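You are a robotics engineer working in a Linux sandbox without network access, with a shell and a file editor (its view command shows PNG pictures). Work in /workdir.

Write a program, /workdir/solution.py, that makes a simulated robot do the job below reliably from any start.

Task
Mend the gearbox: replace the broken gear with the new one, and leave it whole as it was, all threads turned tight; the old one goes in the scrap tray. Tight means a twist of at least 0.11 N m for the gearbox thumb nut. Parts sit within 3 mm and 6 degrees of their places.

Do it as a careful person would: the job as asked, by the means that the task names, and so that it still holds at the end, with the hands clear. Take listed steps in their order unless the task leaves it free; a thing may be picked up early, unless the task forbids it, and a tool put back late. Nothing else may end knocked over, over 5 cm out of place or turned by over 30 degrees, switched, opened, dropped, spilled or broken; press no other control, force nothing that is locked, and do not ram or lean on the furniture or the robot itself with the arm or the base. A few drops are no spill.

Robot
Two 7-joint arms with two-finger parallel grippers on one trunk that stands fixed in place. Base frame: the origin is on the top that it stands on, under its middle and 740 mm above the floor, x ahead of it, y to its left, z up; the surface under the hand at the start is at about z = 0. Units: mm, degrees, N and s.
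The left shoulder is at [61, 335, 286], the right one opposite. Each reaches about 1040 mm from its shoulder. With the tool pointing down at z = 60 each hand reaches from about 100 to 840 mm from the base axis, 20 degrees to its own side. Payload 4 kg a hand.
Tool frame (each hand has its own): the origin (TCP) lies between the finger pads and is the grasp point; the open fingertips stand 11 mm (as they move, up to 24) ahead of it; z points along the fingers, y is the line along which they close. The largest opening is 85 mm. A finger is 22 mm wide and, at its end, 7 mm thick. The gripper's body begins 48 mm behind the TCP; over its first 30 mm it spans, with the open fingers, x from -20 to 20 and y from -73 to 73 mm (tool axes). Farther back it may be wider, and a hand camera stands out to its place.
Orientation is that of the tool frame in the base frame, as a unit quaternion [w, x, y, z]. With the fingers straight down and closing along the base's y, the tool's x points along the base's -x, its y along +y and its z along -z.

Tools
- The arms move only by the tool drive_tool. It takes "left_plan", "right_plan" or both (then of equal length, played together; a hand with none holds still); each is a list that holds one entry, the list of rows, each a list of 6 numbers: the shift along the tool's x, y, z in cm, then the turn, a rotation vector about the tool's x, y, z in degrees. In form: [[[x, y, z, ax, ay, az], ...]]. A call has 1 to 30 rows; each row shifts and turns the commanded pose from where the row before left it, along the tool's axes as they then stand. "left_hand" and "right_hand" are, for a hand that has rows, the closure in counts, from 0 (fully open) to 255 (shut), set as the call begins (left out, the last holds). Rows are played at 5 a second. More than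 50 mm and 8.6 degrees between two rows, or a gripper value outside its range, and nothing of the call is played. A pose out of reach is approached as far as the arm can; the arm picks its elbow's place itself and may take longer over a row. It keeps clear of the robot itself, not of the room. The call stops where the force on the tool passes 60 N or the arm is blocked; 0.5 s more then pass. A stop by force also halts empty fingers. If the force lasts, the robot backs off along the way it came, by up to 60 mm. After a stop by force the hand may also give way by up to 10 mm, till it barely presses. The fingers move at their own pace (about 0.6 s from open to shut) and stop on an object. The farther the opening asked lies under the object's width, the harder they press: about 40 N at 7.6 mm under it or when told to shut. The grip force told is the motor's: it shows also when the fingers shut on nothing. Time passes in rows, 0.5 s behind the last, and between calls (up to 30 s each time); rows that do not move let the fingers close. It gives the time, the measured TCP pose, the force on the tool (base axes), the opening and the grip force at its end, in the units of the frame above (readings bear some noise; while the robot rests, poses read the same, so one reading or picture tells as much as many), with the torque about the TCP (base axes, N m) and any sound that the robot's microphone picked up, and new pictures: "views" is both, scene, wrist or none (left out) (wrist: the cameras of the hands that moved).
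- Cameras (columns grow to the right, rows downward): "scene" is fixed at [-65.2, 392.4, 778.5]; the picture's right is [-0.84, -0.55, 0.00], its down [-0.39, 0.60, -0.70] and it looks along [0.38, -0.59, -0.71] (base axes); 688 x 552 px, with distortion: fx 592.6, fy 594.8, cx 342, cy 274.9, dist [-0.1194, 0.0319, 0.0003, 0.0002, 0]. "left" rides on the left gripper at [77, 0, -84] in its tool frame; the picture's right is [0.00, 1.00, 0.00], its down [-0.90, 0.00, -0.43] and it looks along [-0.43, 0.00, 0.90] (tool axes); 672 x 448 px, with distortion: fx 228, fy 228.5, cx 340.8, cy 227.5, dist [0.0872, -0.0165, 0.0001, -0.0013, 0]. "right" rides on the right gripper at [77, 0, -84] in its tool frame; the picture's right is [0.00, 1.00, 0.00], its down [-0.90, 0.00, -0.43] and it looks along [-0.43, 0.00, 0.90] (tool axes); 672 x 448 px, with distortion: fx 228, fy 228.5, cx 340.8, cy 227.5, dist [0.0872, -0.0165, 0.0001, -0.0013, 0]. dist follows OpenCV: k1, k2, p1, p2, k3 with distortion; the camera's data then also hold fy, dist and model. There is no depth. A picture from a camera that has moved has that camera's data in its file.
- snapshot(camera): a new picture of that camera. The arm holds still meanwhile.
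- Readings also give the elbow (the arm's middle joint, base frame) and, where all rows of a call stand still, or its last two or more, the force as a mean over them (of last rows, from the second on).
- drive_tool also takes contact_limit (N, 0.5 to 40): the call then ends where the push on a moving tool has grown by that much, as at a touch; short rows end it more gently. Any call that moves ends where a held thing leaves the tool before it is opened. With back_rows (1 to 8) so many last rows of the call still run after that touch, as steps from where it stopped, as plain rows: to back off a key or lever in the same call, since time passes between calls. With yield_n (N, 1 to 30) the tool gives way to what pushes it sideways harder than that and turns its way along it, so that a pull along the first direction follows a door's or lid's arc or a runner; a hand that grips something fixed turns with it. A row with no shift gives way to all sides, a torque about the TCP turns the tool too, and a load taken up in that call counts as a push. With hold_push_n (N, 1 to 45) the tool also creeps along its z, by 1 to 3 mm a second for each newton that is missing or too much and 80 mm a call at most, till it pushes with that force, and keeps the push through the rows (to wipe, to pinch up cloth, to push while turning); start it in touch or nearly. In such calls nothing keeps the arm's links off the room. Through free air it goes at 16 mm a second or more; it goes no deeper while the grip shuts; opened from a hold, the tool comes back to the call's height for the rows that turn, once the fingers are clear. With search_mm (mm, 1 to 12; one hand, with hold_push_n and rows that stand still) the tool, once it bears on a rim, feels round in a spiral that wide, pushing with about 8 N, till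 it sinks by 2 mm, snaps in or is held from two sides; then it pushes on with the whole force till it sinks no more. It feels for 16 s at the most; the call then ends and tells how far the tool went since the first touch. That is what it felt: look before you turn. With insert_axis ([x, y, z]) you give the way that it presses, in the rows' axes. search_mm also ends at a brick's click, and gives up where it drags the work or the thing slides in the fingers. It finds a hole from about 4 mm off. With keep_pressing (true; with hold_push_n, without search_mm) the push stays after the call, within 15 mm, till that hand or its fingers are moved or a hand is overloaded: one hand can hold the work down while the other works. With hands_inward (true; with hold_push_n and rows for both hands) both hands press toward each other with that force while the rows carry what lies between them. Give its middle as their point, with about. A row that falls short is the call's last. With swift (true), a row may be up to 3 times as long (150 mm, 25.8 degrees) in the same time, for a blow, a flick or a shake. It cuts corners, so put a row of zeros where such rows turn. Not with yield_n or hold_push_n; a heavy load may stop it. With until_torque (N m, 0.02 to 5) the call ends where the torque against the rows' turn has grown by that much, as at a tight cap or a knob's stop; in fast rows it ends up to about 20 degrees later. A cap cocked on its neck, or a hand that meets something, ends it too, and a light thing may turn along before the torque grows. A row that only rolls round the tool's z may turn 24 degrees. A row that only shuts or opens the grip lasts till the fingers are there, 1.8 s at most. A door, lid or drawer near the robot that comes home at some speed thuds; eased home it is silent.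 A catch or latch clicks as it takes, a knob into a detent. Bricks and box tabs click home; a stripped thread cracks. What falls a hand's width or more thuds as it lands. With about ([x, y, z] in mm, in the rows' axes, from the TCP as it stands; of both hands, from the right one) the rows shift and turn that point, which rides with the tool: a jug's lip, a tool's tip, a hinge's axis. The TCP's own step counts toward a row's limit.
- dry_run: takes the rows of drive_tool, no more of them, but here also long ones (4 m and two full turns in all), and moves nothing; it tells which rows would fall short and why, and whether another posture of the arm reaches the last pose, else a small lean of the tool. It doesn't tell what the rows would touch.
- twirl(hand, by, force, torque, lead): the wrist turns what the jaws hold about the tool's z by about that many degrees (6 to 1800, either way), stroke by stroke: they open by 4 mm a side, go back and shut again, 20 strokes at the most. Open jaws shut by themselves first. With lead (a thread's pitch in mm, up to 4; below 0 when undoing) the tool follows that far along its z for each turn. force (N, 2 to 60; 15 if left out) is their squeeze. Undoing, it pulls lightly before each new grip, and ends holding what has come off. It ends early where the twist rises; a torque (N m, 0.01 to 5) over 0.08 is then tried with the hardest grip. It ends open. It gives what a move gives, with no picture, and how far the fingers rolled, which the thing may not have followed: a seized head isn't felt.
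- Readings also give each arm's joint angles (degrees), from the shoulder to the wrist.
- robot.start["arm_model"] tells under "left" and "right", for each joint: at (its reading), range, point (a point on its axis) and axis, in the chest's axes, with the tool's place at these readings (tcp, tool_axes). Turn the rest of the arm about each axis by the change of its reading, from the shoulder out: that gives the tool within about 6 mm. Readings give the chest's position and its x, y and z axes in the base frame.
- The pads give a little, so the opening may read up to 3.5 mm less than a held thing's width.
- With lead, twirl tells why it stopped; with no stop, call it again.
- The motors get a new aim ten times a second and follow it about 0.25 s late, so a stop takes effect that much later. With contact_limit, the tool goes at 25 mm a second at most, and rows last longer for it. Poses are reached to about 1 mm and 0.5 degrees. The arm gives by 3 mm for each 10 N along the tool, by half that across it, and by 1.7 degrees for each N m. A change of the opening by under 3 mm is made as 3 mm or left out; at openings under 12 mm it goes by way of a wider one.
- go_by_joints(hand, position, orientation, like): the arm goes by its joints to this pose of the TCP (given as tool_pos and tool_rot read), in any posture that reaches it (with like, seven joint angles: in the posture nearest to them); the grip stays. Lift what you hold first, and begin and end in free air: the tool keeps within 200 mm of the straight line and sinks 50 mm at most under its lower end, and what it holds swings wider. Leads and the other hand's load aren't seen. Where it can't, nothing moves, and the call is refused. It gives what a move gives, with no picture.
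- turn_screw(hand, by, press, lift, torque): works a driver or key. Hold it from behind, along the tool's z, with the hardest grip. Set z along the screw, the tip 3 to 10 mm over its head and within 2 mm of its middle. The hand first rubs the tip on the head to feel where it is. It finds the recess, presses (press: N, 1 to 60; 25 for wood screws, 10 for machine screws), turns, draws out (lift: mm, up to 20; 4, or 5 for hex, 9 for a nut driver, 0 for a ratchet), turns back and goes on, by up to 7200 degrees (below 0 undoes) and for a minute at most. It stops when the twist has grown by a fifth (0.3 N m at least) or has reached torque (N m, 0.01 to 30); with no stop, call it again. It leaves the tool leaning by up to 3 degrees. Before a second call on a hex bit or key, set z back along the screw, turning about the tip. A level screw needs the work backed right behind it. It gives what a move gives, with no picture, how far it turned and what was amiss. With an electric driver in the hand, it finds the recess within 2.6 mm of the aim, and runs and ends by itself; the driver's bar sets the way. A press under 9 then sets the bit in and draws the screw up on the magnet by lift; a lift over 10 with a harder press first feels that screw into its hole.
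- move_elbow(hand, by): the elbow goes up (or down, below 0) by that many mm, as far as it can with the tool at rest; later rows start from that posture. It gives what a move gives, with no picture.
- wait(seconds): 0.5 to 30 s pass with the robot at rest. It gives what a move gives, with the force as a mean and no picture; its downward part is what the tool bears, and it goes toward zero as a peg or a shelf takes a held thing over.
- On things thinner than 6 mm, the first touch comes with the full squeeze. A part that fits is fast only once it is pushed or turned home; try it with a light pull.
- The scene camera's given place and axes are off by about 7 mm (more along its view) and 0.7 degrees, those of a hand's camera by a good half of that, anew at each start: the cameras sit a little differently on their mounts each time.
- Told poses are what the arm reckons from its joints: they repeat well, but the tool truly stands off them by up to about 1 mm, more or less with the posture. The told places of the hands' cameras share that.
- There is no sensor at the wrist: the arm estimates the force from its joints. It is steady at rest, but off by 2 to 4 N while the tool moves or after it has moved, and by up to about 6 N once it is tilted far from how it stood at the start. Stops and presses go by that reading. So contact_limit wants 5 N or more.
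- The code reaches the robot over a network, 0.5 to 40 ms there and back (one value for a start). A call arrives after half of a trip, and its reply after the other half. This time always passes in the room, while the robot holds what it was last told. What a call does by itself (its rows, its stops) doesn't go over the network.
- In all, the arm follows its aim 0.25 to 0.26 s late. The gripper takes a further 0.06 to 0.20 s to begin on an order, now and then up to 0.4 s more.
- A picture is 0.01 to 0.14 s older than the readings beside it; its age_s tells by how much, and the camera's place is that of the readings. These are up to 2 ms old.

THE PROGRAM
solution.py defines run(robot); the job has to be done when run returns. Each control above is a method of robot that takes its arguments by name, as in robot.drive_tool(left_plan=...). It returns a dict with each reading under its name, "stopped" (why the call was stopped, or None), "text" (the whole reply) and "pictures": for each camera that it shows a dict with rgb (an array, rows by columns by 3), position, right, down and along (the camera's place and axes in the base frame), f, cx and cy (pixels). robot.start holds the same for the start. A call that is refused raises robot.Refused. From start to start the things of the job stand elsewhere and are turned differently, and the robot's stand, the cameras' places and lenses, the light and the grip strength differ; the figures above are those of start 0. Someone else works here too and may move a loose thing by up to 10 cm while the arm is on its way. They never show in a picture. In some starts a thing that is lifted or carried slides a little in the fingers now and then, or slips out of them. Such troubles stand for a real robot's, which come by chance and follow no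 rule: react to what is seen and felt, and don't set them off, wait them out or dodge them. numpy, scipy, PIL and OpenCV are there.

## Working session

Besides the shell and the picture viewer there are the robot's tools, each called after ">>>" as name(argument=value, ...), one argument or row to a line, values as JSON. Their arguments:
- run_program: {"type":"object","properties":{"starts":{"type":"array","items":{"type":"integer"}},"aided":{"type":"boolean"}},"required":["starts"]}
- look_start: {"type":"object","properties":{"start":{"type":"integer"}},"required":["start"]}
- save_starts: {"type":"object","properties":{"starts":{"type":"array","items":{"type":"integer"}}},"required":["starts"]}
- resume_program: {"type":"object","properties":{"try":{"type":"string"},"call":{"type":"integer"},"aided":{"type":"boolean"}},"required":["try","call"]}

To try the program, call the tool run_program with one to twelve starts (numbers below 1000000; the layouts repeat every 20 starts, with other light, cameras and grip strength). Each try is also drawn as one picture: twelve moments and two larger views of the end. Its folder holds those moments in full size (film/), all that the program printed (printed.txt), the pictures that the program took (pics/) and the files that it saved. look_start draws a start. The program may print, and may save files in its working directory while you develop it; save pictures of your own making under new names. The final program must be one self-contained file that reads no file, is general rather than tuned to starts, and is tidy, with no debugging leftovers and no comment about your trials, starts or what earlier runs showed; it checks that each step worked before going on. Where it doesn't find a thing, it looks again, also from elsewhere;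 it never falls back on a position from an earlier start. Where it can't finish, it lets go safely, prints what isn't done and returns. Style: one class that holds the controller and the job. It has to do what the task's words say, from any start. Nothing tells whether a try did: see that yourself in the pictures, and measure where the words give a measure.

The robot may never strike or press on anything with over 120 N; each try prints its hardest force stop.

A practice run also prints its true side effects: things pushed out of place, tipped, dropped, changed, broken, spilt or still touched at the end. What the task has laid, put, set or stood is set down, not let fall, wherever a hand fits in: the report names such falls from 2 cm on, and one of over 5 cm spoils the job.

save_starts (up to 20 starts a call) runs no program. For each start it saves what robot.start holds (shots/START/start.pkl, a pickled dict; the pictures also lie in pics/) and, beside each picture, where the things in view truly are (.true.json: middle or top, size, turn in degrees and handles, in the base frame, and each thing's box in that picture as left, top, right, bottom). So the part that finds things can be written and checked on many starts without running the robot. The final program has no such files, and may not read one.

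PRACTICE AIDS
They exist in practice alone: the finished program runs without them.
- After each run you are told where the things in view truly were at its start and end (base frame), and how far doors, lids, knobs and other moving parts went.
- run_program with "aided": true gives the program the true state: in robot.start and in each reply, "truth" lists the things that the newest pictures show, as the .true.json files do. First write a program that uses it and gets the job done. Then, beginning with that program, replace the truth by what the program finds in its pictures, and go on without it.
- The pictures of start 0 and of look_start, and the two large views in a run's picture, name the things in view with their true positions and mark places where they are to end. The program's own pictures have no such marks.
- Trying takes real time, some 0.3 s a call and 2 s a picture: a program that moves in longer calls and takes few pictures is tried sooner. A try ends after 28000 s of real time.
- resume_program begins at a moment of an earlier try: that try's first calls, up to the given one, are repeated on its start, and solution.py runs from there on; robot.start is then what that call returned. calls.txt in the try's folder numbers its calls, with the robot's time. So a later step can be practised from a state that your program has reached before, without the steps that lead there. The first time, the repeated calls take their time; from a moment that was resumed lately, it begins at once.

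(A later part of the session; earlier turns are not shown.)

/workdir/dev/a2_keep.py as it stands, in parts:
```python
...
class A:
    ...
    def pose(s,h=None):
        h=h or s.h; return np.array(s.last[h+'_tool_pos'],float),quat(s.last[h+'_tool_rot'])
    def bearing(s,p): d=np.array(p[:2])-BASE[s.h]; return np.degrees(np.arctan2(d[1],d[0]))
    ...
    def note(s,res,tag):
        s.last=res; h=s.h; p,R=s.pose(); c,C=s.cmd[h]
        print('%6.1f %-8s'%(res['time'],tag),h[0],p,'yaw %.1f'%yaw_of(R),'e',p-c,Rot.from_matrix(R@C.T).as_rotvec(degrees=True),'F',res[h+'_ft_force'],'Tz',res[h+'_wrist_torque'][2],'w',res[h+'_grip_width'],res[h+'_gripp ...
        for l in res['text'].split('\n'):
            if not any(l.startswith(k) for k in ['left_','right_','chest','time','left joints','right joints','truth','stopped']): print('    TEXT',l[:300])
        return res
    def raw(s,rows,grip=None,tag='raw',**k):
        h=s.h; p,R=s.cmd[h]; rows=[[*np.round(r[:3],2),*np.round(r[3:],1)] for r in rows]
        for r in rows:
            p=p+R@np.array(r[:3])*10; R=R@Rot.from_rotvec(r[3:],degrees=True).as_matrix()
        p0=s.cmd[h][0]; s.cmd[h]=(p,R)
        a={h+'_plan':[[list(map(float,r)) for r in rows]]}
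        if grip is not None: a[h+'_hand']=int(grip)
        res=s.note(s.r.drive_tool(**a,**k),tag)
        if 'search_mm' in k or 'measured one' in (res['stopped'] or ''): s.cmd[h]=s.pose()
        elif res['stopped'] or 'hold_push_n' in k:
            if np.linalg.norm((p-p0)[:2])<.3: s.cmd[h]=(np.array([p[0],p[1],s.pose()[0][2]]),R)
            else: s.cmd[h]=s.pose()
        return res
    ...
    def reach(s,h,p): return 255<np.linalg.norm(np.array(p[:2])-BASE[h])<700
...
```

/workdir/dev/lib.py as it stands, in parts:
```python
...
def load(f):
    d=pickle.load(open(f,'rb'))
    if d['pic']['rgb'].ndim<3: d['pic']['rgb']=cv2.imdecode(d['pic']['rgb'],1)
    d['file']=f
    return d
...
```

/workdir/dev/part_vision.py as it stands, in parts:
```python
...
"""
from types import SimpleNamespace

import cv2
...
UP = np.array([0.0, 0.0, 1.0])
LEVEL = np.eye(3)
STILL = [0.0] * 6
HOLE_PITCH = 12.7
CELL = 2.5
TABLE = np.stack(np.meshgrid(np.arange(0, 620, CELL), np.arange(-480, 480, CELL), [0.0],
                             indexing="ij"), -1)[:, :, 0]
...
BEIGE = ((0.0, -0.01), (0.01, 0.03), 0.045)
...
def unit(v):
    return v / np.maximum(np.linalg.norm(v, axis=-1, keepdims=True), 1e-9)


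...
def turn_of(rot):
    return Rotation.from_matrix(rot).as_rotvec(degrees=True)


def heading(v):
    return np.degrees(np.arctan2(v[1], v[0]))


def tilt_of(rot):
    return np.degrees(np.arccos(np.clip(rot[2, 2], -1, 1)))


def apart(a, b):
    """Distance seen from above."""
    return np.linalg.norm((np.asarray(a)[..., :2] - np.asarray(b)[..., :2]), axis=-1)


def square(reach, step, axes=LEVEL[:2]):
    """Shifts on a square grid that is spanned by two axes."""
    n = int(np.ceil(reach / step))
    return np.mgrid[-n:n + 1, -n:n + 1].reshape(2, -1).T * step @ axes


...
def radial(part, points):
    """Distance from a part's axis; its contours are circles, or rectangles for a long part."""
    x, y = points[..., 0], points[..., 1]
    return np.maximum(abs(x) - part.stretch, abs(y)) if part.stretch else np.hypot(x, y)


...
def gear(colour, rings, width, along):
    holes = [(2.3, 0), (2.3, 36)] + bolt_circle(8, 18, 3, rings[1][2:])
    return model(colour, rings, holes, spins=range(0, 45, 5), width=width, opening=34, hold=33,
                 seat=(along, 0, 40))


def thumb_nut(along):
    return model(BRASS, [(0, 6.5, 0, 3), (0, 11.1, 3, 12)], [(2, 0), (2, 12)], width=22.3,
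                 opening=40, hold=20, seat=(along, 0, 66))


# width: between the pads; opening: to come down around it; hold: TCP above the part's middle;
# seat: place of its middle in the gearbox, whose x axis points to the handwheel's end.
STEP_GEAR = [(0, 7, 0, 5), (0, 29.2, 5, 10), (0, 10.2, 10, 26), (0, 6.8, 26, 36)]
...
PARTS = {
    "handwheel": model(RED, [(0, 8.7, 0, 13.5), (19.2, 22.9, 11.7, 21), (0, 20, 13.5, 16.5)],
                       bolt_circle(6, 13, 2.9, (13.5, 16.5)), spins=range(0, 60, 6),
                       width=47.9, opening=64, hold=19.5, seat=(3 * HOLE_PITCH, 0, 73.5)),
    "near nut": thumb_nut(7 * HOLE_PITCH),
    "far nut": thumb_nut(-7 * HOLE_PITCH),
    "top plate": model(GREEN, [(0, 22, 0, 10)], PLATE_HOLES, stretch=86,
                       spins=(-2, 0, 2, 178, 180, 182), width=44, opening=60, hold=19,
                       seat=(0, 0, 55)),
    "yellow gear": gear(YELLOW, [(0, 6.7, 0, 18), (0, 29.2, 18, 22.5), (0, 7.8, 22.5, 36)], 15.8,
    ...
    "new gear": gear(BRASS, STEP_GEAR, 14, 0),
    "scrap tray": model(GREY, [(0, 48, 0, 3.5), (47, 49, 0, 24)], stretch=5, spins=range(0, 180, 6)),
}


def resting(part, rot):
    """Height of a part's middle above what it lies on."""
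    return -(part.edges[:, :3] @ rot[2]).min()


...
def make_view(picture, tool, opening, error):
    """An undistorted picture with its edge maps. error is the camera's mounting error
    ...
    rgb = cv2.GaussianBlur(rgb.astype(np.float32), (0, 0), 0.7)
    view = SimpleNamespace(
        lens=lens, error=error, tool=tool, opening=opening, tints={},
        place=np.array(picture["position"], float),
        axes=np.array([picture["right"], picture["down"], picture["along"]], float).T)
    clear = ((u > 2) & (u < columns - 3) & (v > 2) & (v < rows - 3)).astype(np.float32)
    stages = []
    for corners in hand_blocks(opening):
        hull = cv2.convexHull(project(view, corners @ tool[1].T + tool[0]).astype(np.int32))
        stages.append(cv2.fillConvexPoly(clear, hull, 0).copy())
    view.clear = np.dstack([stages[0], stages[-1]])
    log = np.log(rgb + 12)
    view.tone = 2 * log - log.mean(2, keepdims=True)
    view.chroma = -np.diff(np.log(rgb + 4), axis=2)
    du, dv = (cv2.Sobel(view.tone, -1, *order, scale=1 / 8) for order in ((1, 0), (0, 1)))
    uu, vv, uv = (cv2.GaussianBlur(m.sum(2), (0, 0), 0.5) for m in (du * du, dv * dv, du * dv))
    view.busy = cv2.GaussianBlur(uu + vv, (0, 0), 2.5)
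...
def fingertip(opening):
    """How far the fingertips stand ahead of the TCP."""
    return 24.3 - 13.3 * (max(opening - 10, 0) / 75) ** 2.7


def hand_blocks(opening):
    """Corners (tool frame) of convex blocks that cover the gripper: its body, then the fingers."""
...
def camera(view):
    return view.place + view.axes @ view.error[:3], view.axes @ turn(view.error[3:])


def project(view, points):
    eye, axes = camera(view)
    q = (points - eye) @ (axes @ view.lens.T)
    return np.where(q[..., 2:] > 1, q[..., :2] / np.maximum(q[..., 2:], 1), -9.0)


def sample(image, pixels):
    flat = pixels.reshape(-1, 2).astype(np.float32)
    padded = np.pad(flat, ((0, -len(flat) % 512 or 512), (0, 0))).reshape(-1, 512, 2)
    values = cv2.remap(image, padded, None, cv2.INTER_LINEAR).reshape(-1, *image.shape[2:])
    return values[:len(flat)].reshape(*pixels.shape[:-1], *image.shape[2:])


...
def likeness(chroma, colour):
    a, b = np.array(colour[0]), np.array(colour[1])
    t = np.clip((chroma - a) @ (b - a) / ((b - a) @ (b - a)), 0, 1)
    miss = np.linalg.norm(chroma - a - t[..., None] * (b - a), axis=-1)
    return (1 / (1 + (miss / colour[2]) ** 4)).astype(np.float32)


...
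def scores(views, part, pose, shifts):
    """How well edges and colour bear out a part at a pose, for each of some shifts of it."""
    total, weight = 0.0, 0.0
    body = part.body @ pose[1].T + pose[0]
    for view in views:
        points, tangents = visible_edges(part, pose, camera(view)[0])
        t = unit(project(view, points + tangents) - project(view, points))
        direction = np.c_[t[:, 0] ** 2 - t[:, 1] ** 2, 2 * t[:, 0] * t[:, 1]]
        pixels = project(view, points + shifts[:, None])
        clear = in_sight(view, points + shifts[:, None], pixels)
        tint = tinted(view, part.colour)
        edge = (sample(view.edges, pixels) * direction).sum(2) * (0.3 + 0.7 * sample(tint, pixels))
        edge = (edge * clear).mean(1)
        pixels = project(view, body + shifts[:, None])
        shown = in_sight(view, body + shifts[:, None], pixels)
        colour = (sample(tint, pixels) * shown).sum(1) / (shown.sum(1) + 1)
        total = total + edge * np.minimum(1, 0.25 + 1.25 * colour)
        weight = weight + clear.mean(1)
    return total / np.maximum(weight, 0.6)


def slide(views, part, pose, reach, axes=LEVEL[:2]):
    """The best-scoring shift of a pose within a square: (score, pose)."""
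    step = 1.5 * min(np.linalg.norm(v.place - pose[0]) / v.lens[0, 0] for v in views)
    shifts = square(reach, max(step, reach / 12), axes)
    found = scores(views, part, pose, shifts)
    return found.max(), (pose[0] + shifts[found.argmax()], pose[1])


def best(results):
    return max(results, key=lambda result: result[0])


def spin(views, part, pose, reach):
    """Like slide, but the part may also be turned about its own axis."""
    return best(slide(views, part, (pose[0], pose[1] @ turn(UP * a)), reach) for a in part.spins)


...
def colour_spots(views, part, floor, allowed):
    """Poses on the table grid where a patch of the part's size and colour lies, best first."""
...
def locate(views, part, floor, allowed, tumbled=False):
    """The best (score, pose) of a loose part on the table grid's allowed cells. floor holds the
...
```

>>> run_program(
  starts=[0],
)

```text
start 0: the program ran to its end; ended at 6 s after 130 calls; force stops 0; side effects: none; picture: runs/020_start0/film.png
truly, at the start (base frame, mm): steel pinion middle [338.0, 38.0, 49.0], turned -90.0 degrees; new gear middle [412.0, 187.0, 18.0], turned -40.0 degrees; yellow gear middle [338.0, -38.0, 40.0], turned -90.0 degrees; green top plate middle [338.0, 0.0, 55.0], turned -90.0 degrees; gearbox thumb nut middle [338.0, 89.0, 66.0], turned -90.0 degrees; gearbox thumb nut middle [338.0, -89.0, 66.0], turned -90.0 degrees; red handwheel middle [338.0, 38.0, 74.0], turned -90.0 degrees; broken gear middle [338.0, 0.0, 40.0], turned -90.0 degrees; scrap tray top [233.0, -262.0, 4.0], turned -57.0 degrees; leaflet middle [575.0, -15.0, 133.0], turned -91.0 degrees; brass pole middle [428.0, 299.0, 47.0], turned -90.0 degrees; brass pole middle [428.0, 337.0, 47.0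], turned -90.0 degrees; scrap tray middle [233.0, -262.0, 12.0], turned -57.0 degrees; white horse middle [358.0, 344.0, 22.0], turned -97.0 degrees; brass pole middle [428.0, 375.0, 47.0], turned -90.0 degrees; white horse middle [303.0, 340.0, 22.0], turned -87.0 degrees
truly, at the end (base frame, mm): new gear middle [412.0, 187.0, 18.0], turned -40.0 degrees; yellow gear middle [338.0, -38.0, 40.0], turned -90.0 degrees; green top plate middle [338.0, 0.0, 55.0], turned -90.0 degrees; gearbox thumb nut middle [338.0, 89.0, 66.0], turned -90.0 degrees; gearbox thumb nut middle [338.0, -89.0, 66.0], turned -90.0 degrees; red handwheel middle [338.0, 38.0, 74.0], turned -90.0 degrees; broken gear middle [338.0, 0.0, 40.0], turned -90.0 degrees; scrap tray top [233.0, -262.0, 4.0], turned -57.0 degrees; leaflet middle [575.0, -15.0, 133.0], turned -91.0 degrees; brass pole middle [428.0, 299.0, 47.0], turned -90.0 degrees; scrap tray middle [233.0, -262.0, 12.0], turned -57.0 degrees; brass pole middle [428.0, 337.0, 47.0], turned -90.0 degrees; white horse middle [358.0, 344.0, 22.0], turned -97.0 degrees; brass pole middle [428.0, 375.0, 47.0], turned -90.0 degrees; white horse middle [303.0, 340.0, 22.0], turned -87.0 degrees; pole block middle [428.0, 375.0, 7.0], turned -90.0 degrees
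{'stopped': None, 'text': 'every row is in reach', 'every row is in reach': '', 'pictures': {}}
z 26 [(200, 0), (220, 0), (240, 1), (260, 1), (680, 0), (700, 0), (720, 0), (740, 0), (760, 0), (780, 0)]
z 125 [(200, 1), (220, 1), (240, 1), (260, 1), (680, 0), (700, 0), (720, 0), (740, 0), (760, 0), (780, 0)]
z 230 [(200, 1), (220, 1), (240, 1), (260, 1), (680, 0), (700, 0), (720, 0), (740, 0), (760, 0), (780, 0)]
[200, 0, 30] -33 ++--++++++++
[200, 0, 30] 60 +--++-----++
[330, -200, 30] -33 ---+++++++++
[330, -200, 30] 60 ++++-----+++
[330, 150, 30] -33 ++++------++
[330, 150, 30] 60 +-----++++++
[200, 200, 30] -33 ++++----++--
[200, 200, 30] 60 ------+-++++
every row is in reach
every row is in reach
```

```bash
cd /workdir; for s in 15 5; do grep -A8 "held broken" runs/015_start$s/printed.txt | cut -c1-150 | tail -9; done; cat > solution.py <<'E'
import numpy as np
from scipy.spatial.transform import Rotation as Rot
DOWN=np.diag([-1.,1,-1])
def turn(v): return Rot.from_rotvec(v,degrees=True).as_matrix()
def pointing(yaw,lean=0): return turn([0,0,yaw])@DOWN@turn([0,lean,0])
def run(robot):
  for h,sg in (('right',1),('left',-1)):
    B=lambda p:np.degrees(np.arctan2(p[1]+330*sg,p[0]-60))
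    b=B([330,-170*sg]); W=-90*sg
    q=Rot.from_matrix(pointing(W)).as_quat()
    r=robot.go_by_joints(hand=h,position=[330,-170*sg,320],orientation=[q[3],*q[:3]],like=[sg*b,20,0,95,0,65,sg*((W-b)%360-180)])
    p0=np.array(r[h+'_tool_pos']); R0=pointing(W)
    def dry(p,yaw,lean):
        y1=B(p)+(yaw-B(p))%360; y0=B(p0)+(W-B(p0))%360
        rows=[];q,Q=p0,R0
        for t in np.linspace(0,1,5)[1:]:
            qi=p0+(np.array(p)-p0)*t; Qi=pointing(y0+(y1-y0)*t,lean*t)
            rows.append([*map(float,Q.T@(qi-q)/10),*map(float,Rot.from_matrix(Q.T@Qi).as_rotvec(degrees=True))]); q,Q=qi,Qi
        r=robot.dry_run(**{h+'_plan':[rows]}); return r
    def edge(z,bear,lo,hi,lean=0,yaw=W):
        for _ in range(6):
            d=(lo+hi)/2
            if 'every row' in dry([60+d*np.cos(np.radians(bear)),sg*(-330+d*np.sin(np.radians(bear))),z],yaw,lean)['text']: lo=d
            else: hi=d
        return round(lo)
    for z in (26,55,125,220):
        print(h,'z',z,[(edge(z,bear,300,100),edge(z,bear,550,750)) for bear in (5,70)])
    print(dry([275,315*sg,60],W,0)['text'][:400])
    robot.go_by_joints(hand=h,position=[450,-440*sg,380],orientation=[q[3],*q[:3]])
E
```

```text
    TRUTH 47 held broken [388.0, -100.0, 103.0] -90.0 tilt 1 in tool [ 0.4  0.4 32.5]
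 338.9 go       l [ 275.4 -315.3  140. ] yaw 90.2 e [ 0.4 -0.3  0. ] [-0.1 -0.1  0.2] F [0.6, -1.0, 0.3] Tz 0.26 w 14.0 43.6 j [ 8 21] 
 339.6 go       l [ 275.3 -314.8  135.7] yaw 90.2 e [ 0.3  0.2 -0.3] [-0.2 -0.   0.2] F [0.4, -1.1, 0.3] Tz 0.16 w 14.0 43.2 j [ 8 21] 
    TRUTH 49 over broken [275.0, -315.0, 103.0] -90.0 tilt 1 in tool [ 0.1  0.3 32.7]
 340.6 go       l [ 276.  -315.1   65.1] yaw 90.2 e [ 1.  -0.1  0.1] [-0.3 -0.   0.2] F [0.9, -0.9, -0.9] Tz 0.15 w 14.0 44.5 j [ 7 22] 
 342.4 go       l [ 275.6 -314.9   55.1] yaw 90.2 e [0.6 0.1 8.1] [-0.2 -0.   0.2] F [0.5, -1.9, 1.4] Tz 0.11 w 14.0 44.5 j [ 7 22] stopped in row 6 (
    TRUTH 50 down broken [276.0, -315.0, 22.0] -90.0 tilt 0 in tool [ 0.  -0.4 33.1]
 343.6 grip     l [ 275.6 -314.9   55. ] yaw 90.2 e [ 0.6  0.1 -0.1] [-0.2 -0.   0.2] F [0.5, -1.9, 1.4] Tz 0.11 w 34.4 0.1 j [ 7 22] 
 345.1 go       l [ 275.7 -314.9   90.2] yaw 90.2 e [ 0.7  0.1 -0.8] [-0.3 -0.   0.2] F [1.0, 0.4, 1.4] Tz 0.18 w 34.4 0.0 j [ 7 21] 
    TRUTH 47 held broken [386.0, -50.0, 104.0] -90.0 tilt 0 in tool [ 0.2  0.2 33. ]
 319.4 go       l [ 279.7 -268.3  140.4] yaw 89.8 e [-0.3 -0.3  0.4] [ 0.2 -0.  -0.2] F [0.2, -0.1, -1.4] Tz -0.08 w 14.0 37.3 j [ 6 23] 
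 320.1 go       l [ 278.9 -268.2  136.3] yaw 89.8 e [-1.1 -0.2  0.3] [ 0.1  0.1 -0.2] F [-0.4, 0.1, -1.3] Tz 0.15 w 14.0 37.0 j [ 5 23] 
    TRUTH 49 over broken [279.0, -268.0, 103.0] -90.0 tilt 0 in tool [-0.2 -0.1 33.3]
 321.0 go       l [ 278.7 -267.5   65.1] yaw 89.8 e [-1.3  0.5  0.1] [-0.   0.2 -0.2] F [-0.5, -0.4, -0.2] Tz 0.07 w 14.0 37.0 j [ 5 23] 
 322.9 go       l [ 278.9 -268.4   55.3] yaw 89.8 e [-1.1 -0.4  8.3] [ 0.1  0.1 -0.2] F [-0.4, 0.3, 1.1] Tz 0.18 w 14.0 37.3 j [ 4 23] stopped in row 
    TRUTH 50 down broken [279.0, -268.0, 22.0] -90.0 tilt 0 in tool [-0.4 -0.1 33.3]
 324.1 grip     l [ 278.9 -268.4   55.2] yaw 89.8 e [-1.1 -0.4 -0.1] [ 0.1  0.1 -0.2] F [-0.3, -0.2, 1.0] Tz 0.18 w 34.5 0.2 j [ 4 23] 
 324.8 go       l [ 279.  -267.    90.5] yaw 89.8 e [-1.   1.  -0.5] [ 0.1  0.1 -0.2] F [-0.2, 1.3, -0.6] Tz 0.21 w 34.5 0.0 j [ 4 23] 
```

>>> run_program(
  starts=[0],
)

```text
start 0: the program ran to its end; ended at 18 s after 198 calls; force stops 0; side effects: none; picture: runs/021_start0/film.png
truly, at the start (base frame, mm): steel pinion middle [338.0, 38.0, 49.0], turned -90.0 degrees; new gear middle [412.0, 187.0, 18.0], turned -40.0 degrees; yellow gear middle [338.0, -38.0, 40.0], turned -90.0 degrees; green top plate middle [338.0, 0.0, 55.0], turned -90.0 degrees; gearbox thumb nut middle [338.0, 89.0, 66.0], turned -90.0 degrees; gearbox thumb nut middle [338.0, -89.0, 66.0], turned -90.0 degrees; red handwheel middle [338.0, 38.0, 74.0], turned -90.0 degrees; broken gear middle [338.0, 0.0, 40.0], turned -90.0 degrees; scrap tray top [233.0, -262.0, 4.0], turned -57.0 degrees; leaflet middle [575.0, -15.0, 133.0], turned -91.0 degrees; brass pole middle [428.0, 299.0, 47.0], turned -90.0 degrees; brass pole middle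 [428.0, 337.0, 47.0], turned -90.0 degrees; scrap tray middle [233.0, -262.0, 12.0], turned -57.0 degrees; white horse middle [358.0, 344.0, 22.0], turned -97.0 degrees; brass pole middle [428.0, 375.0, 47.0], turned -90.0 degrees; white horse middle [303.0, 340.0, 22.0], turned -87.0 degrees
truly, at the end (base frame, mm): new gear middle [412.0, 187.0, 18.0], turned -40.0 degrees; yellow gear middle [338.0, -38.0, 40.0], turned -90.0 degrees; green top plate middle [338.0, 0.0, 55.0], turned -90.0 degrees; gearbox thumb nut middle [338.0, 89.0, 66.0], turned -90.0 degrees; gearbox thumb nut middle [338.0, -89.0, 66.0], turned -90.0 degrees; red handwheel middle [338.0, 38.0, 74.0], turned -90.0 degrees; broken gear middle [338.0, 0.0, 40.0], turned -90.0 degrees; scrap tray top [233.0, -262.0, 4.0], turned -57.0 degrees; brass pole middle [428.0, 451.0, 47.0], turned -90.0 degrees; brass pole middle [428.0, 413.0, 47.0], turned -90.0 degrees; leaflet middle [577.0, 590.0, 133.0], turned -90.0 degrees; brass pole middle [428.0, 375.0, 47.0], turned -90.0 degrees; brass pole middle [428.0, 337.0, 47.0], turned -90.0 degrees; white horse middle [353.0, 444.0, 22.0], turned -86.0 degrees; brass pole middle [428.0, 299.0, 47.0], turned -90.0 degrees; pole block middle [428.0, 375.0, 7.0], turned -90.0 degrees
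right z 26 [(225, 738), (231, 662)]
right z 55 [(219, 734), (219, 700)]
right z 125 [(178, 725), (178, 691)]
right z 220 [(125, 697), (103, 697)]
every row is in reach
left z 26 [(225, 738), (225, 738)]
left z 55 [(219, 734), (219, 734)]
left z 125 [(178, 725), (178, 725)]
left z 220 [(125, 697), (103, 697)]
every row is in reach
```

```bash
cd /workdir; python3 - <<'E'
import pickle,numpy as np
for i in (0,3,7,12,15):
    d=pickle.load(open(f'shots/{i}/start.pkl','rb'))
    m=d['arm_model']['right']
    if i==0: print(str(m)[:700])
    J=m['joints'] if 'joints' in m else m
    print(i,d['chest position'],d['chest axes'][0],J[0]['point'] if isinstance(J,list) else '',d['left_tool_pos'],d['right_tool_pos'])
E
for p in wheel nutA nutB plate yellow broken new; do echo -n "$p: "; grep -h -B1 "TRUTH.* \(grasped\|held\|over\) $p" runs/015_start*/printed.txt | grep -o " w [0-9.]*" | sort -k2 -n | awk '{a[NR]=$2} END{print a[1],a[2],a[int(NR/2)],a[NR-1],a[NR]}'; done; grep -h SWEEP runs/015_start*/printed.txt | sed 's/\[.*\] mean/ /' | awk '{printf "%s:%s ",$2,$3} END{print ""}'
```

```text
{'at': [-31.6, 33.25, -69.28, 88.58, 31.37, 80.03, 139.95], 'range': [[-175.0, 175.0], [-126.0, 126.0], [-175.0, 175.0], [2.0, 145.0], [-175.0, 175.0], [-117.0, 117.0], [-175.0, 175.0]], 'point': [[60.0, -330.0, -128.3], [57.2, -334.6, 0.0], [152.1, -400.5, 176.0], [247.3, -456.4, 355.2], [401.3, -319.6, 322.3], [481.0, -252.3, 304.0], [480.8, -252.2, 136.5]], 'axis': [[0.0, 0.0, 1.0], [0.524, 0.8517, 0.0], [-0.467, 0.2873, -0.8363], [-0.4808, 0.7112, 0.5129], [-0.7535, -0.6343, 0.1732], [-0.644, 0.7651, 0.0001], [0.0001, -0.0001, 1.0]], 'slides': [False, False, False, False, False, False, False], 'tcp': [480.8, -252.2, -5.5], 'tool_axes': [[-1.0, -0.0007, 0.0001], [-0.0007, 1.0, 0.0001], [-
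0 [-0.0, 0.0, 285.7] [1.0, -0.0002, 0.0]  [446.2, 110.8, 313.4] [480.8, -252.2, 280.2]
3 [0.0, 0.0, 285.7] [1.0, -0.0002, 0.0]  [436.5, 144.7, 294.6] [418.5, -191.2, 357.1]
7 [0.1, 0.1, 285.8] [1.0, -0.0002, 0.0]  [421.4, 183.8, 299.9] [398.0, -231.3, 368.3]
12 [-0.0, -0.1, 285.8] [1.0, -0.0002, 0.0]  [440.3, 132.6, 325.7] [429.5, -165.5, 266.4]
15 [0.1, 0.1, 285.6] [1.0, -0.0002, 0.0]  [458.5, 34.2, 375.0] [448.0, -438.7, 284.5]
wheel: 47.9 47.9 48.0 48.1 48.1
nutA: 22.0 22.0 22.3 22.5 22.5
nutB: 22.2 22.2 22.4 22.5 22.5
plate: 43.9 43.9 44.0 44.1 44.1
yellow: 15.8 15.8 16.0 16.1 16.1
broken: 13.9 13.9 14.0 14.1 14.1
new: 13.6 13.6 14.0 14.1 14.1
159:0.046 255:0.268 159:0.089 255:0.311 159:-0.019 255:0.274 159:-0.001 255:0.216 159:-0.021 255:0.217 159:-0.029 255:0.170 159:0.029 255:0.292 159:0.042 255:0.273 159:-0.003 255:0.360 159:0.011 255:0.296 159:0.080 255:0.409 159:0.237 255:0.354 159:0.154 255:0.354 159:-0.126 255:0.113 159:-0.178 255:0.136 159:0.043 255:0.254 159:0.041 255:0.290 159:-0.064 255:0.077 159:-0.024 255:0.199 159:-0.086 255:0.118 159:-0.002 255:0.283 159:-0.092 255:0.172 159:-0.102 255:0.161 159:-0.109 255:0.178 
```

```bash
cd /workdir; python3 - <<'E'
import pickle,numpy as np
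print([pickle.load(open(f'shots/{i}/start.pkl','rb'))['arm_model'][h]['point'][0][:2] for i in range(20) for h in ('left',)])
print([pickle.load(open(f'shots/{i}/start.pkl','rb'))['left_tool_pos'] for i in range(20)])
E
grep -h "SWEEP" runs/015_start5/printed.txt runs/015_start14/printed.txt| cut -c1-150; grep -h "NUT" runs/015_start5/printed.txt | tr -d '\n'
```

```text
[[60.0, 330.0], [60.0, 330.0], [60.0, 330.0], [60.0, 330.0], [60.0, 330.0], [60.0, 330.0], [60.0, 330.0], [60.0, 330.0], [60.0, 330.0], [60.0, 330.0], [60.0, 330.0], [60.0, 330.0], [60.0, 330.0], [60.0, 330.0], [60.0, 330.0], [60.0, 330.0], [60.0, 330.0], [60.0, 330.0], [60.0, 330.0], [60.0, 330.0]]
[[446.2, 110.8, 313.4], [437.0, 143.1, 267.0], [367.0, 83.3, 372.2], [436.5, 144.7, 294.6], [427.1, 171.5, 316.7], [536.0, 86.7, 317.5], [491.5, 231.9, 321.3], [421.4, 183.8, 299.9], [437.9, 140.0, 279.7], [512.2, 182.6, 279.0], [503.8, 204.7, 286.3], [436.4, 144.0, 333.9], [440.3, 132.6, 325.7], [423.9, 176.7, 375.7], [366.2, 86.0, 360.6], [458.5, 34.2, 375.0], [355.6, 121.7, 371.4], [362.8, 98.9, 370.9], [430.7, 160.3, 273.8], [412.5, 202.5, 314.5]]
   SWEEP 159 [-0.1, -0.02, 0.01, 0.15, 0.03, -0.01, 0.14, 0.09, 0.0, -0.03, -0.02, 0.04] mean 0.043 [-54.0]
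   SWEEP 255 [0.14, 0.25, 0.17, 0.27, 0.2, 0.27, 0.32, 0.34, 0.32, 0.1, 0.24, 0.23] mean 0.254 [-61.0]
   SWEEP 159 [0.06, 0.04, -0.1, 0.04, 0.08, 0.02, 0.02, 0.04, 0.12, -0.02, 0.02, 0.05] mean 0.041 [-56.0]
   SWEEP 255 [0.18, 0.1, 0.32, 0.24, 0.2, 0.31, 0.33, 0.3, 0.29, 0.33, 0.22, 0.39] mean 0.290 [-65.0]
   SWEEP 159 [0.08, 0.09, -0.02, 0.15, 0.01, 0.01, 0.02, -0.12, 0.13, 0.18, -0.05, -0.07] mean 0.029 [-44.0]
   SWEEP 255 [0.41, 0.25, 0.26, 0.22, 0.13, 0.29, 0.22, 0.35, 0.41, 0.32, 0.34, 0.35] mean 0.292 [-52.0]
   SWEEP 159 [0.05, 0.15, 0.11, 0.06, 0.03, 0.11, 0.01, 0.09, 0.01, -0.03, 0.01, 0.09] mean 0.042 [-57.0]
   SWEEP 255 [0.21, 0.24, 0.39, 0.17, 0.32, 0.35, 0.46, 0.39, 0.31, 0.13, 0.19, 0.14] mean 0.273 [-65.0]
   NUT [47.0]   NUT [131.0]   NUT [-146.0]   NUT [-61.0]   NUT [27.0]   NUT [112.0]   NUT [-165.0]   NUT [-54.0]   NUT [41.0]   NUT [124.0]   NUT [-150.0]   NUT [-64.0]   NUT [19.0]   NUT [104.0]   NUT [-169.0]   NUT [-56.0]
```

```bash
cd /workdir/dev; cp part_vision.py part_vision_old.py; python3 - <<'E'
s=open('part_vision.py').read()
s=s.replace('''from types import SimpleNamespace
''','''from itertools import chain
from types import SimpleNamespace
''')
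s=s.replace('''HOLE_PITCH = 12.7
''','''SIDE = {"left": 1, "right": -1}
REACH = (235, 715)  # of a hand that points down, from its arm's foot
CAMERA = np.array([77.0, 0.0, -84.0])
LEAN = (-33, 60)  # how far the tool can lean, camera down and camera up, close to the table
SHUT, OPEN = 0, 85
TIGHT = 0.15  # the 0.11 N m asked for, plus what the torque reading may be off
HOLE_PITCH = 12.7
''')
s=s.replace('''def square(reach''','''def placed(pose, points):
    return points @ pose[1].T + pose[0]


def compose(pose, inner):
    return placed(pose, inner[0]), pose[1] @ inner[1]


def relative(pose, other):
    return (other[0] - pose[0]) @ pose[1], pose[1].T @ other[1]


def at_height(pose, z):
    return np.r_[pose[0][:2], z], pose[1]


def pointing(yaw, lean=0.0):
    """A tool rotation with the fingers down. At yaw 0 the camera is on the robot's side of them;
    lean raises the camera."""
    return turn(UP * yaw) @ np.diag([-1.0, 1.0, -1.0]) @ turn([0, lean, 0])


def yaw_of(rot):
    return heading(rot[:, 1]) - 90


def after_row(pose, row):
    return compose(pose, (10 * np.array(row[:3]), turn(row[3:])))


def square(reach''')
s=s.replace('''width=width, opening=34, hold=33,
                 seat=(along, 0, 40))''','''sure=0.2, width=width, opening=34,
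                 hold=33, seat=(along, 0, 40))''')
s=s.replace('''[(2, 0), (2, 12)], width=22.3,
                 opening=40, hold=20''','''[(2, 0), (2, 12)], sure=0.27,
                 width=22.3, opening=40, hold=20''')
s=s.replace('''                       width=47.9, opening=64''','''                       sure=0.3, width=47.9, opening=64''')
s=s.replace('''spins=(-2, 0, 2, 178, 180, 182), width=44, opening=60, hold=19,
                       seat=(0, 0, 55)),''','''spins=(-2, 0, 2, 178, 180, 182), sure=0.25, width=44, opening=60, hold=19,
                       seat=(0, 0, 55)),''')
s=s.replace('''stretch=5, spins=range(0, 180, 6)),
}
''','''stretch=5,
                        spins=range(0, 180, 6), sure=0.4, seat=None),
}
NUTS = ("near nut", "far nut")
# What never comes off the gearbox: middle along it, half length, half width and top.
GEARBOX = [(0, 137, 14, 2), (0, 114, 49, 22), (-3 * HOLE_PITCH, 3, 3, 68), (0, 3, 3, 68),
           (3 * HOLE_PITCH, 9, 9, 77), (-7 * HOLE_PITCH, 6, 6, 69), (7 * HOLE_PITCH, 6, 6, 69)]
''')
s=s.replace('''# width: between the pads; opening: to come down around it; hold: TCP above the part's middle;
# seat: place of its middle in the gearbox, whose x axis points to the handwheel's end.''','''# sure: the score from which a part counts as seen; width: between the pads; opening: to come down
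# around it; hold: TCP above its middle; seat: its middle in the gearbox, whose x axis points to
# the handwheel's end.''')
s=s.replace("convexHull(project(view, corners @ tool[1].T + tool[0])","convexHull(project(view, placed(tool, corners))")
s=s.replace("body = part.body @ pose[1].T + pose[0]","body = placed(pose, part.body)")
open('part_vision.py','w').write(s)
E
cat > part_job.py <<'E'


def locate_gearbox(views):
    """The gearbox's pose, judged by its top plate and what sits on that; None if it isn't seen."""
    found = [(0.15, None)]
    for place, rot in colour_spots(views, PARTS["top plate"], np.full(TABLE.shape[:2], 50.0), True)[:6]:
        for way in (0, 180):
            box = at_height((place, rot @ turn(UP * way)), 0)
            parts = [PARTS[name] for name in ("top plate", "handwheel", *NUTS)]
            found.append((np.mean([max(slide([view], part, seat_in(box, part), 12)[0] for view in views)
                                   for part in parts]), box))
    return best(found)[1]


def seat_in(box, part):
    return placed(box, np.array(part.seat)), box[1]


def calibrate(views, box):
    """Fit one camera's mounting error and the gearbox's pose to views from all round the gearbox."""
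    wheel, plate = PARTS["handwheel"], PARTS["top plate"]
    place, rot = seat_in(box, wheel)
    seen = []
    for view in views:
        guess = best(slide([view], wheel, (place + UP * z, rot), 16) for z in range(-10, 11, 5))[1]
        seen.append(fit([view], wheel, guess, [5, 5, 5, 0.3, 0.3, 0.1])[1][0] - UP * place[2])
    mixing = np.vstack([np.c_[LEVEL[:, :2], -view.axes] for view in views])
    solved = np.linalg.lstsq(mixing, np.concatenate(seen), rcond=None)[0]
    views[0].error[:3] += solved[2:]
    hub = np.r_[solved[:2], plate.seat[2]]
    guess = best(slide(views, plate, (hub - r[:, 0] * wheel.seat[0], r), 3)
                 for r in (turn(UP * a) @ rot for a in range(-5, 6)))[1]
    score, pose = fit(views, plate, guess, [9, 9, 0.01, 0.01, 0.01, 9], mount=[4, 4, 6, 0.5, 0.5, 0.5])
    return score, at_height(pose, 0)


# ---------------------------------------------------------------- room on the table

def cells(points):
    index = np.round((points[:, :2] - TABLE[0, 0, :2]) / CELL).astype(int)
    return tuple(np.clip(index, 0, np.array(TABLE.shape[:2]) - 1).T)


def footprint(points):
    hull = cv2.convexHull(np.column_stack(cells(points)[::-1]).astype(np.int32))
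    return cv2.fillConvexPoly(np.zeros(TABLE.shape[:2]), hull, 1)


def widened(heights, margin):
    size = 2 * round(margin / CELL) + 1
    return cv2.dilate(heights, cv2.getStructuringElement(cv2.MORPH_ELLIPSE, (size, size)))


def headroom(heights, points):
    return (points[:, 2] - heights[cells(points)]).min()


def hand_points(opening):
    """Points all over the gripper and its camera (tool frame)."""
    housing = CAMERA + [(x, y, z) for x in (-22, 22) for y in (-45, 45) for z in (-14, 14)]
    share = np.linspace(0, 0.5, 4)[:, None, None, None]
    return np.vstack([(share * block[:, None] + (1 - share) * block).reshape(-1, 3)
                      for block in [*hand_blocks(opening), housing]])


def clutter_heights(views, known):
    """Guessed heights of what is neither bare table nor known: the wider a thing, the taller."""
    bare = np.max([sample(likeness(cv2.GaussianBlur(view.chroma, (0, 0), 1.5), BEIGE)
                          * view.clear[..., 1] * (view.busy < 0.05 ** 2), project(view, TABLE))
                   for view in views], 0) > 0.5
    taken = ~ndimage.binary_opening(bare, iterations=2) & (widened(known, 15) == 0)
    depth = ndimage.distance_transform_edt(ndimage.binary_opening(taken, iterations=3)) * CELL
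    return np.minimum(20 * (depth > 0) + 2 * depth, 270)


# ---------------------------------------------------------------- the robot and the job

class GearboxMender:
    """Works with one hand at a time. A step that goes wrong raises RuntimeError and is tried
    again; a thing that is nowhere to be seen raises LookupError and ends the job."""

    def __init__(self, robot):
        self.robot = robot
        self.reply = robot.start
        self.troubles = (RuntimeError, robot.Refused)
        self.heard = ""
        self.aims = {}  # commanded pose of each hand
        for self.hand in SIDE:
            self.aim = self.measured()
        self.hands = ["right", "left"]  # in order of preference
        self.mount_errors = {hand: np.zeros(6) for hand in SIDE}
        self.whites = {}
        self.boxes = {}  # the gearbox's pose, as each hand sees it
        self.clutter = np.zeros(TABLE.shape[:2])
        self.places = {}  # where each thing that isn't held was last
        self.doubtful = set()  # things that may lie in any way
        self.held, self.hold = None, None  # the part in the hand and its pose in the tool frame

    # ------------------------------------------------------------ moving

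    @property
    def aim(self):
        return self.aims[self.hand]

    @aim.setter
    def aim(self, pose):
        self.aims[self.hand] = pose

    def read(self, name):
        return self.reply[f"{self.hand}_{name}"]

    def measured(self):
        rot = Rotation.from_quat(np.roll(self.read("tool_rot"), -1)).as_matrix()
        return np.array(self.read("tool_pos"), float), rot

    def foot(self, hand):
        return np.array([60.0, 330.0 * SIDE[hand], 0.0])

    def reaches(self, hand, place):
        distance = apart(place, self.foot(hand))
        return (distance > REACH[0]) & (distance < REACH[1])

    def bearing(self, place):
        return heading(place - self.foot(self.hand))

    def roll(self, tool):
        """The wrist's turn at a pose; it can't pass through 0."""
        return (yaw_of(tool[1]) - self.bearing(tool[0])) % 360

    def possible(self, tool):
        return 18 < self.roll(tool) < 342 and apart(placed(tool, CAMERA), [0, 0]) > 125

    def yaws(self, place):
        """The yaws that the tool can have at a place, the easiest first."""
        yaws = SIDE[self.hand] * 90 + np.array(sorted(range(-180, 180, 15), key=abs))
        return [yaw for yaw in yaws if self.possible((place, pointing(yaw)))] or [yaws[0]]

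    def drive(self, rows, opening=None, **options):
        """Play rows, keeping track of the commanded pose. Tells whether they ran to their end."""
        if opening is not None:
            options[f"{self.hand}_hand"] = round(255 * (1 - opening / OPEN))
        for first in range(0, len(rows), 30):
            batch, start = rows[first:first + 30], self.aim[0]
            self.reply = self.robot.drive_tool(**{f"{self.hand}_plan": [batch]}, **options)
            self.heard += "".join(self.reply["text"].split("heard:")[1:])
            for row in batch:
                self.aim = after_row(self.aim, row)
            stopped = self.reply["stopped"]
            if stopped and "row's line" in stopped:
                way = unit(self.aim[0] - start)
                self.aim = start + way * ((self.measured()[0] - start) @ way), self.aim[1]
            elif stopped or "search_mm" in options:
                self.aim = self.measured()
            if self.held and self.read("grip_width") < 8:
                self.doubtful.add(self.held)
                self.mark_released()
                raise RuntimeError("it slipped out of the fingers")
            if stopped:
                return False
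        return True

    def rows(self, poses, step, swing=8):
        """Rows from the commanded pose through other poses, rounded as the robot rounds them."""
        rows, now = [], self.aim
        for pose in poses:
            shift, rot = relative(now, pose)
            count = int(max(np.linalg.norm(shift) / step, np.linalg.norm(turn_of(rot)) / swing)) + 1
            for left in range(count, 0, -1):
                shift, rot = relative(now, pose)
                rows.append([*np.round(shift / 10 / left, 2).tolist(),
                             *np.round(turn_of(rot) / left, 1).tolist()])
                now = after_row(now, rows[-1])
        return rows

    def move(self, *poses, step=40, opening=None):
        """Go through poses in free air and make sure that the hand has arrived."""
        for _ in range(3):
            if not self.drive(self.rows(poses, step), opening):
                break
            shift, rot = relative(poses[-1], self.measured())
            if abs(shift).max() < 2.5 and abs(turn_of(rot)).max() < 1.5:
                return
            self.aim, poses = self.measured(), poses[-1:]
        raise RuntimeError("the hand did not get where it should")

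    def touch(self, pose, step=3, force=7):
        """Go straight to a pose, unless something is felt. Tells how far the hand is from it then."""
        self.drive(self.rows([pose], step), contact_limit=force)
        return np.linalg.norm(self.aim[0] - pose[0])

    def settle(self):
        """Shake the joints' friction out with a fading wiggle, then take up what error is left."""
        goal = self.aim
        swings = [np.array([0.03] * 3 + [0.1] * 3) * n * (-1) ** n for n in (0, 5, 4, 3, 2, 1, 0)]
        self.drive(np.diff(swings, axis=0).round(2).tolist())
        error = self.measured()[0] - goal[0]
        if abs(error).max() > 1:
            self.aim = goal[0] + error * (abs(error) > 0.7), goal[1]
            self.move(goal)

    def course(self, goal):
        """Poses that lead to a goal, or to just above it, as low as is safe. They keep clear of the
        loose things wherever those may have been put."""
        ends = self.aim, goal
        yaws = [self.roll(end) + self.bearing(end[0]) for end in ends]
        leans = [turn(-UP * yaw) @ end[1] for yaw, end in zip(yaws, ends)]
        lean, way = turn_of(leans[0].T @ leans[1]), goal[0] - self.aim[0]
        swing = abs(yaws[1] - yaws[0]) + np.linalg.norm(lean)
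        shares = np.linspace(0, 1, int(max(np.linalg.norm(way) / 20, swing / 7.5)) + 2)
        heights = np.maximum(widened(self.heights(), 10), 2 * PARTS["new gear"].half)
        points = np.vstack([hand_points(OPEN), hand_points(SHUT), self.load()])
        poses, needs = [], []
        for share in shares:
            place = self.aim[0] + share * way
            out = (place - self.foot(self.hand)) * [1, 1, 0]
            place = place + unit(out) * max(0, REACH[0] - np.linalg.norm(out)) * (0 < share < 1)
            rot = turn(UP * np.interp(share, [0, 1], yaws)) @ leans[0] @ turn(share * lean)
            poses.append((place, rot))
            needs.append(place[2] + max(0, 12 - headroom(heights, placed(poses[-1], points))))
        return [at_height(pose, np.max(needs - 17 * abs(np.arange(len(needs)) - i)))
                for i, pose in enumerate(poses)]

    def in_reach(self, poses):
        rows = self.rows(poses, 400, 90)
        return len(rows) <= 30 and f"{self.hand} hand would fall short" not in self.robot.dry_run(
            **{f"{self.hand}_plan": [rows]})

    def travel(self, goal, opening=None):
        """Rise clear of everything and go to a goal, or to just above it."""
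        poses = self.course(goal)
        if not self.in_reach(poses[:-1:len(poses) // 12 + 1] + poses[-1:]):
            raise RuntimeError("the place is out of reach")
        if poses[0][0][2] > self.aim[0][2] + 1:
            self.move(poses[0], step=8 if self.held else 20)
        self.move(*poses[1:], step=28, opening=opening)

    def roomiest(self, tools, opening, without=None):
        """Of some tool poses, the first that leaves the most room round the hand and is in reach."""
        maps = [widened(self.heights(without), margin) for margin in (0, 3, 8, 15)]
        points = hand_points(opening)

        def crowding(tool):
            return [round(max(0, -headroom(heights, placed(tool, points))) / 3) for heights in maps]

        for tool in sorted(filter(self.possible, tools), key=crowding):
            poses = self.course(tool)
            if self.in_reach(poses[:-1:len(poses) // 12 + 1] + [poses[-1], tool]):
                return tool
        self.hands.reverse()
        raise RuntimeError("this hand cannot get at it")

    def retire(self):
        self.move(at_height(self.aim, max(330, self.aim[0][2])))
        side = SIDE[self.hand]
        self.travel((np.array([450, 440 * side, 380]), pointing(90 * side)), OPEN)

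    def use(self, hand):
        if hand != self.hand:
            self.retire()
            self.hand = hand
            self.travel((np.array([330, 170 * SIDE[hand], 330]), pointing(90 * SIDE[hand])))

    # ------------------------------------------------------------ looking

    def look(self):
        picture = self.robot.snapshot(camera=self.hand)["pictures"][self.hand]
        view = make_view(picture, self.measured(), self.read("grip_width"),
                         self.mount_errors[self.hand])
        if self.hand not in self.whites:
            table = sample(view.chroma, project(view, TABLE[40:120, 110:270]))
            self.whites[self.hand] = np.median(table, axis=(0, 1))
        view.chroma -= self.whites[self.hand]
        return view

    def look_at(self, place, z, aside=0):
        """A view with the open hand over a place, turned aside from its easiest yaw."""
        out = (place - self.foot(self.hand)) * [1, 1, 0]
        place = self.foot(self.hand) + unit(out) * np.clip(np.linalg.norm(out), *REACH) + UP * z
        yaws = self.yaws(place)
        self.travel((place, pointing(min(yaws, key=lambda yaw: abs(yaw - yaws[0] - aside)))), OPEN)
        return self.look()

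    def overviews(self):
        """Views that between them show all of the table."""
        for hand in sorted(SIDE, key=lambda hand: hand != self.hand):
            self.use(hand)
            for x, y, aside in ((320, 120, 0), (340, 0, 90), (300, -40, -90), (200, -120, 0)):
                yield self.look_at(np.array([x, y * SIDE[hand], 0]), 300, aside)

    def heights(self, without=None, clutter=True):
        """The height of what stands on each cell of the table."""
        heights = self.clutter * clutter
        if self.boxes:
            x, y, _ = np.moveaxis(relative(self.boxes[self.hand], (TABLE, LEVEL))[0], -1, 0)
            for middle, length, width, top in GEARBOX:
                heights = np.maximum(heights, top * ((abs(x - middle) < length) & (abs(y) < width)))
        for name, pose in self.places.items():
            if name != without:
                points = placed(pose, PARTS[name].edges[:, :3])
                tops = footprint(points) * points[:, 2].max()
                if name == "scrap tray":
                    tops[radial(PARTS[name], relative(pose, (TABLE, LEVEL))[0]) < 45] = 4
                heights = np.maximum(heights, tops)
        return heights

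    def seat(self, name):
        return seat_in(self.boxes[self.hand], PARTS[name])

    def seated(self, name, slack):
        """Whether a part was last seen on its shaft or stud, within slack of the bottom."""
        place, seat = self.places[name][0], self.seat(name)[0]
        return apart(place, seat) < 3 and abs(place[2] - seat[2]) < slack

    def spot(self, views, name, allowed):
        """The best (score, pose) of a loose thing that isn't one of its look-alikes."""
        part, floor = PARTS[name], self.heights(name, clutter=False)
        for other, (place, _) in self.places.items():
            twin = PARTS[other]
            if other != name and twin.colour == part.colour:
                allowed = allowed & ((apart(TABLE, place) > twin.radius + 8)
                                     | (floor > place[2] + twin.half + 3))
        return locate(views, part, floor, allowed, name in self.doubtful and part.seat is not None)

    def inspect(self, name, place):
        """The pose of a thing as seen from close above a place; None if it isn't near there."""
        part, doubtful = PARTS[name], name in self.doubtful
        z = max(125, place[2] + 50) + 0.7 * part.stretch
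        views = [self.look_at(place, z, aside) for aside in ((110, -110, 0) if doubtful else (0,))]
        found = [(part.sure, None)]
        if part.seat and apart(place, self.seat(name)[0]) < 40:
            seat = self.seat(name)
            guess = best(spin(views, part, at_height(seat, seat[0][2] + z), 0) for z in (0, 2, 4, 6))[1]
            score, pose = fit(views, part, guess, [0.3, 0.3, 3, 0.1, 0.1, 1])
            if score > part.sure and pose[1][:, 0] @ seat[1][:, 0] > -0.9:
                lift = pose[0][2] - seat[0][2]
                found.append((1.15 * score, at_height(seat, seat[0][2] + lift * (lift > 2.5))))
        if doubtful or len(found) == 1:
            found.append(self.spot(views, name, apart(TABLE, place) < 140))
        return best(found)[1]

    def sightings(self, name):
        """Places where a thing may be, seen from higher up: round where it was, then anywhere."""
        last = [self.places[name][0]] if name in self.places else []
        views = (self.look_at(place, 220, aside) for place in last for aside in (0, 110, -110))
        allowed = np.ones(TABLE.shape[:2], bool)
        for view in chain(views, self.overviews()):
            score, pose = self.spot([view], name, allowed)
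            if score > 0.4 * PARTS[name].sure:
                yield pose[0]
                allowed &= apart(TABLE, pose[0]) > 15

    def find(self, name, *next_places):
        """Note where a thing is. It is looked at by a hand that reaches it, and next_places too."""
        last = [self.places[name][0]] * 2 if name in self.places else []
        for place in chain(last, self.sightings(name)):
            for _ in range(3):
                self.use(min(self.hands, key=lambda hand: [not self.reaches(hand, p)
                                                           for p in (place, *next_places)]))
                pose = self.inspect(name, place)
                if pose is None:
                    break
                if apart(pose[0], place) < 25:
                    self.places[name] = pose
                    if tilt_of(pose[1]) < 5:
                        self.doubtful.discard(name)
                    return pose
                place = pose[0]
            self.doubtful.add(name)
        raise LookupError(f"the {name} is nowhere to be seen")

    def survey(self):
        """Find the gearbox and what lies round it, and calibrate both cameras on the gearbox."""
        views = []
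        for self.hand, side in SIDE.items():
            self.move(at_height(self.aim, max(320, self.aim[0][2])), opening=OPEN)
            self.aim = np.array([280.0, 170 * side, 320]), pointing(0)
            posture = [-side * self.bearing(self.aim[0]), 20, 0, 95, 0, 65,
                       -side * (self.roll(self.aim) - 180)]
            self.reply = self.robot.go_by_joints(
                hand=self.hand, position=self.aim[0].tolist(), like=[float(a) for a in posture],
                orientation=np.roll(Rotation.from_matrix(self.aim[1]).as_quat(), 1).tolist())
            views.append(self.look())
        self.use("left")
        box, more = locate_gearbox(views), self.overviews()
        while box is None:
            views.append(next(more, None))
            if views[-1] is None:
                raise LookupError("the gearbox is nowhere to be seen")
            box = locate_gearbox(views[-1:])
        self.boxes = dict.fromkeys(SIDE, box)
        fitted = [name for name in PARTS if name not in ("new gear", "scrap tray")]
        self.places = {name: self.seat(name) for name in fitted}
        for name in ("new gear", "scrap tray"):
            score, pose = self.spot(views, name, self.heights() == 0)
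            if score > PARTS[name].sure:
                self.places[name] = pose
        self.clutter = clutter_heights(views, self.heights())
        for hand in SIDE:
            self.use(hand)
            views += self.measure_gearbox()
        self.places.update({name: self.seat(name) for name in fitted})
        for name in ("new gear", "scrap tray"):
            if name not in self.places:
                self.find(name)
        self.clutter = clutter_heights(views, self.heights(clutter=False))

    def measure_gearbox(self):
        """Calibrate the camera in use on the gearbox; returns the views that it took."""
        views, box = [], self.boxes[self.hand]
        for shift in (0, 25):
            for roll, z, ahead in ((310, 140, -20), (220, 140, -30), (220, 120, 40),
                                   (130, 140, -20), (40, 140, -30)):
                rot = pointing(self.bearing(box[0]) + roll + shift)
                self.travel((box[0] + ahead * rot[:, 0] + UP * (z + shift), rot))
                views.append(self.look())
            self.mount_errors[self.hand][:] = 0
            score, self.boxes[self.hand] = calibrate(views[-5:], box)
            if score > PARTS["top plate"].sure:
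                return views
        raise LookupError("the gearbox cannot be measured")

    # ------------------------------------------------------------ taking and setting down

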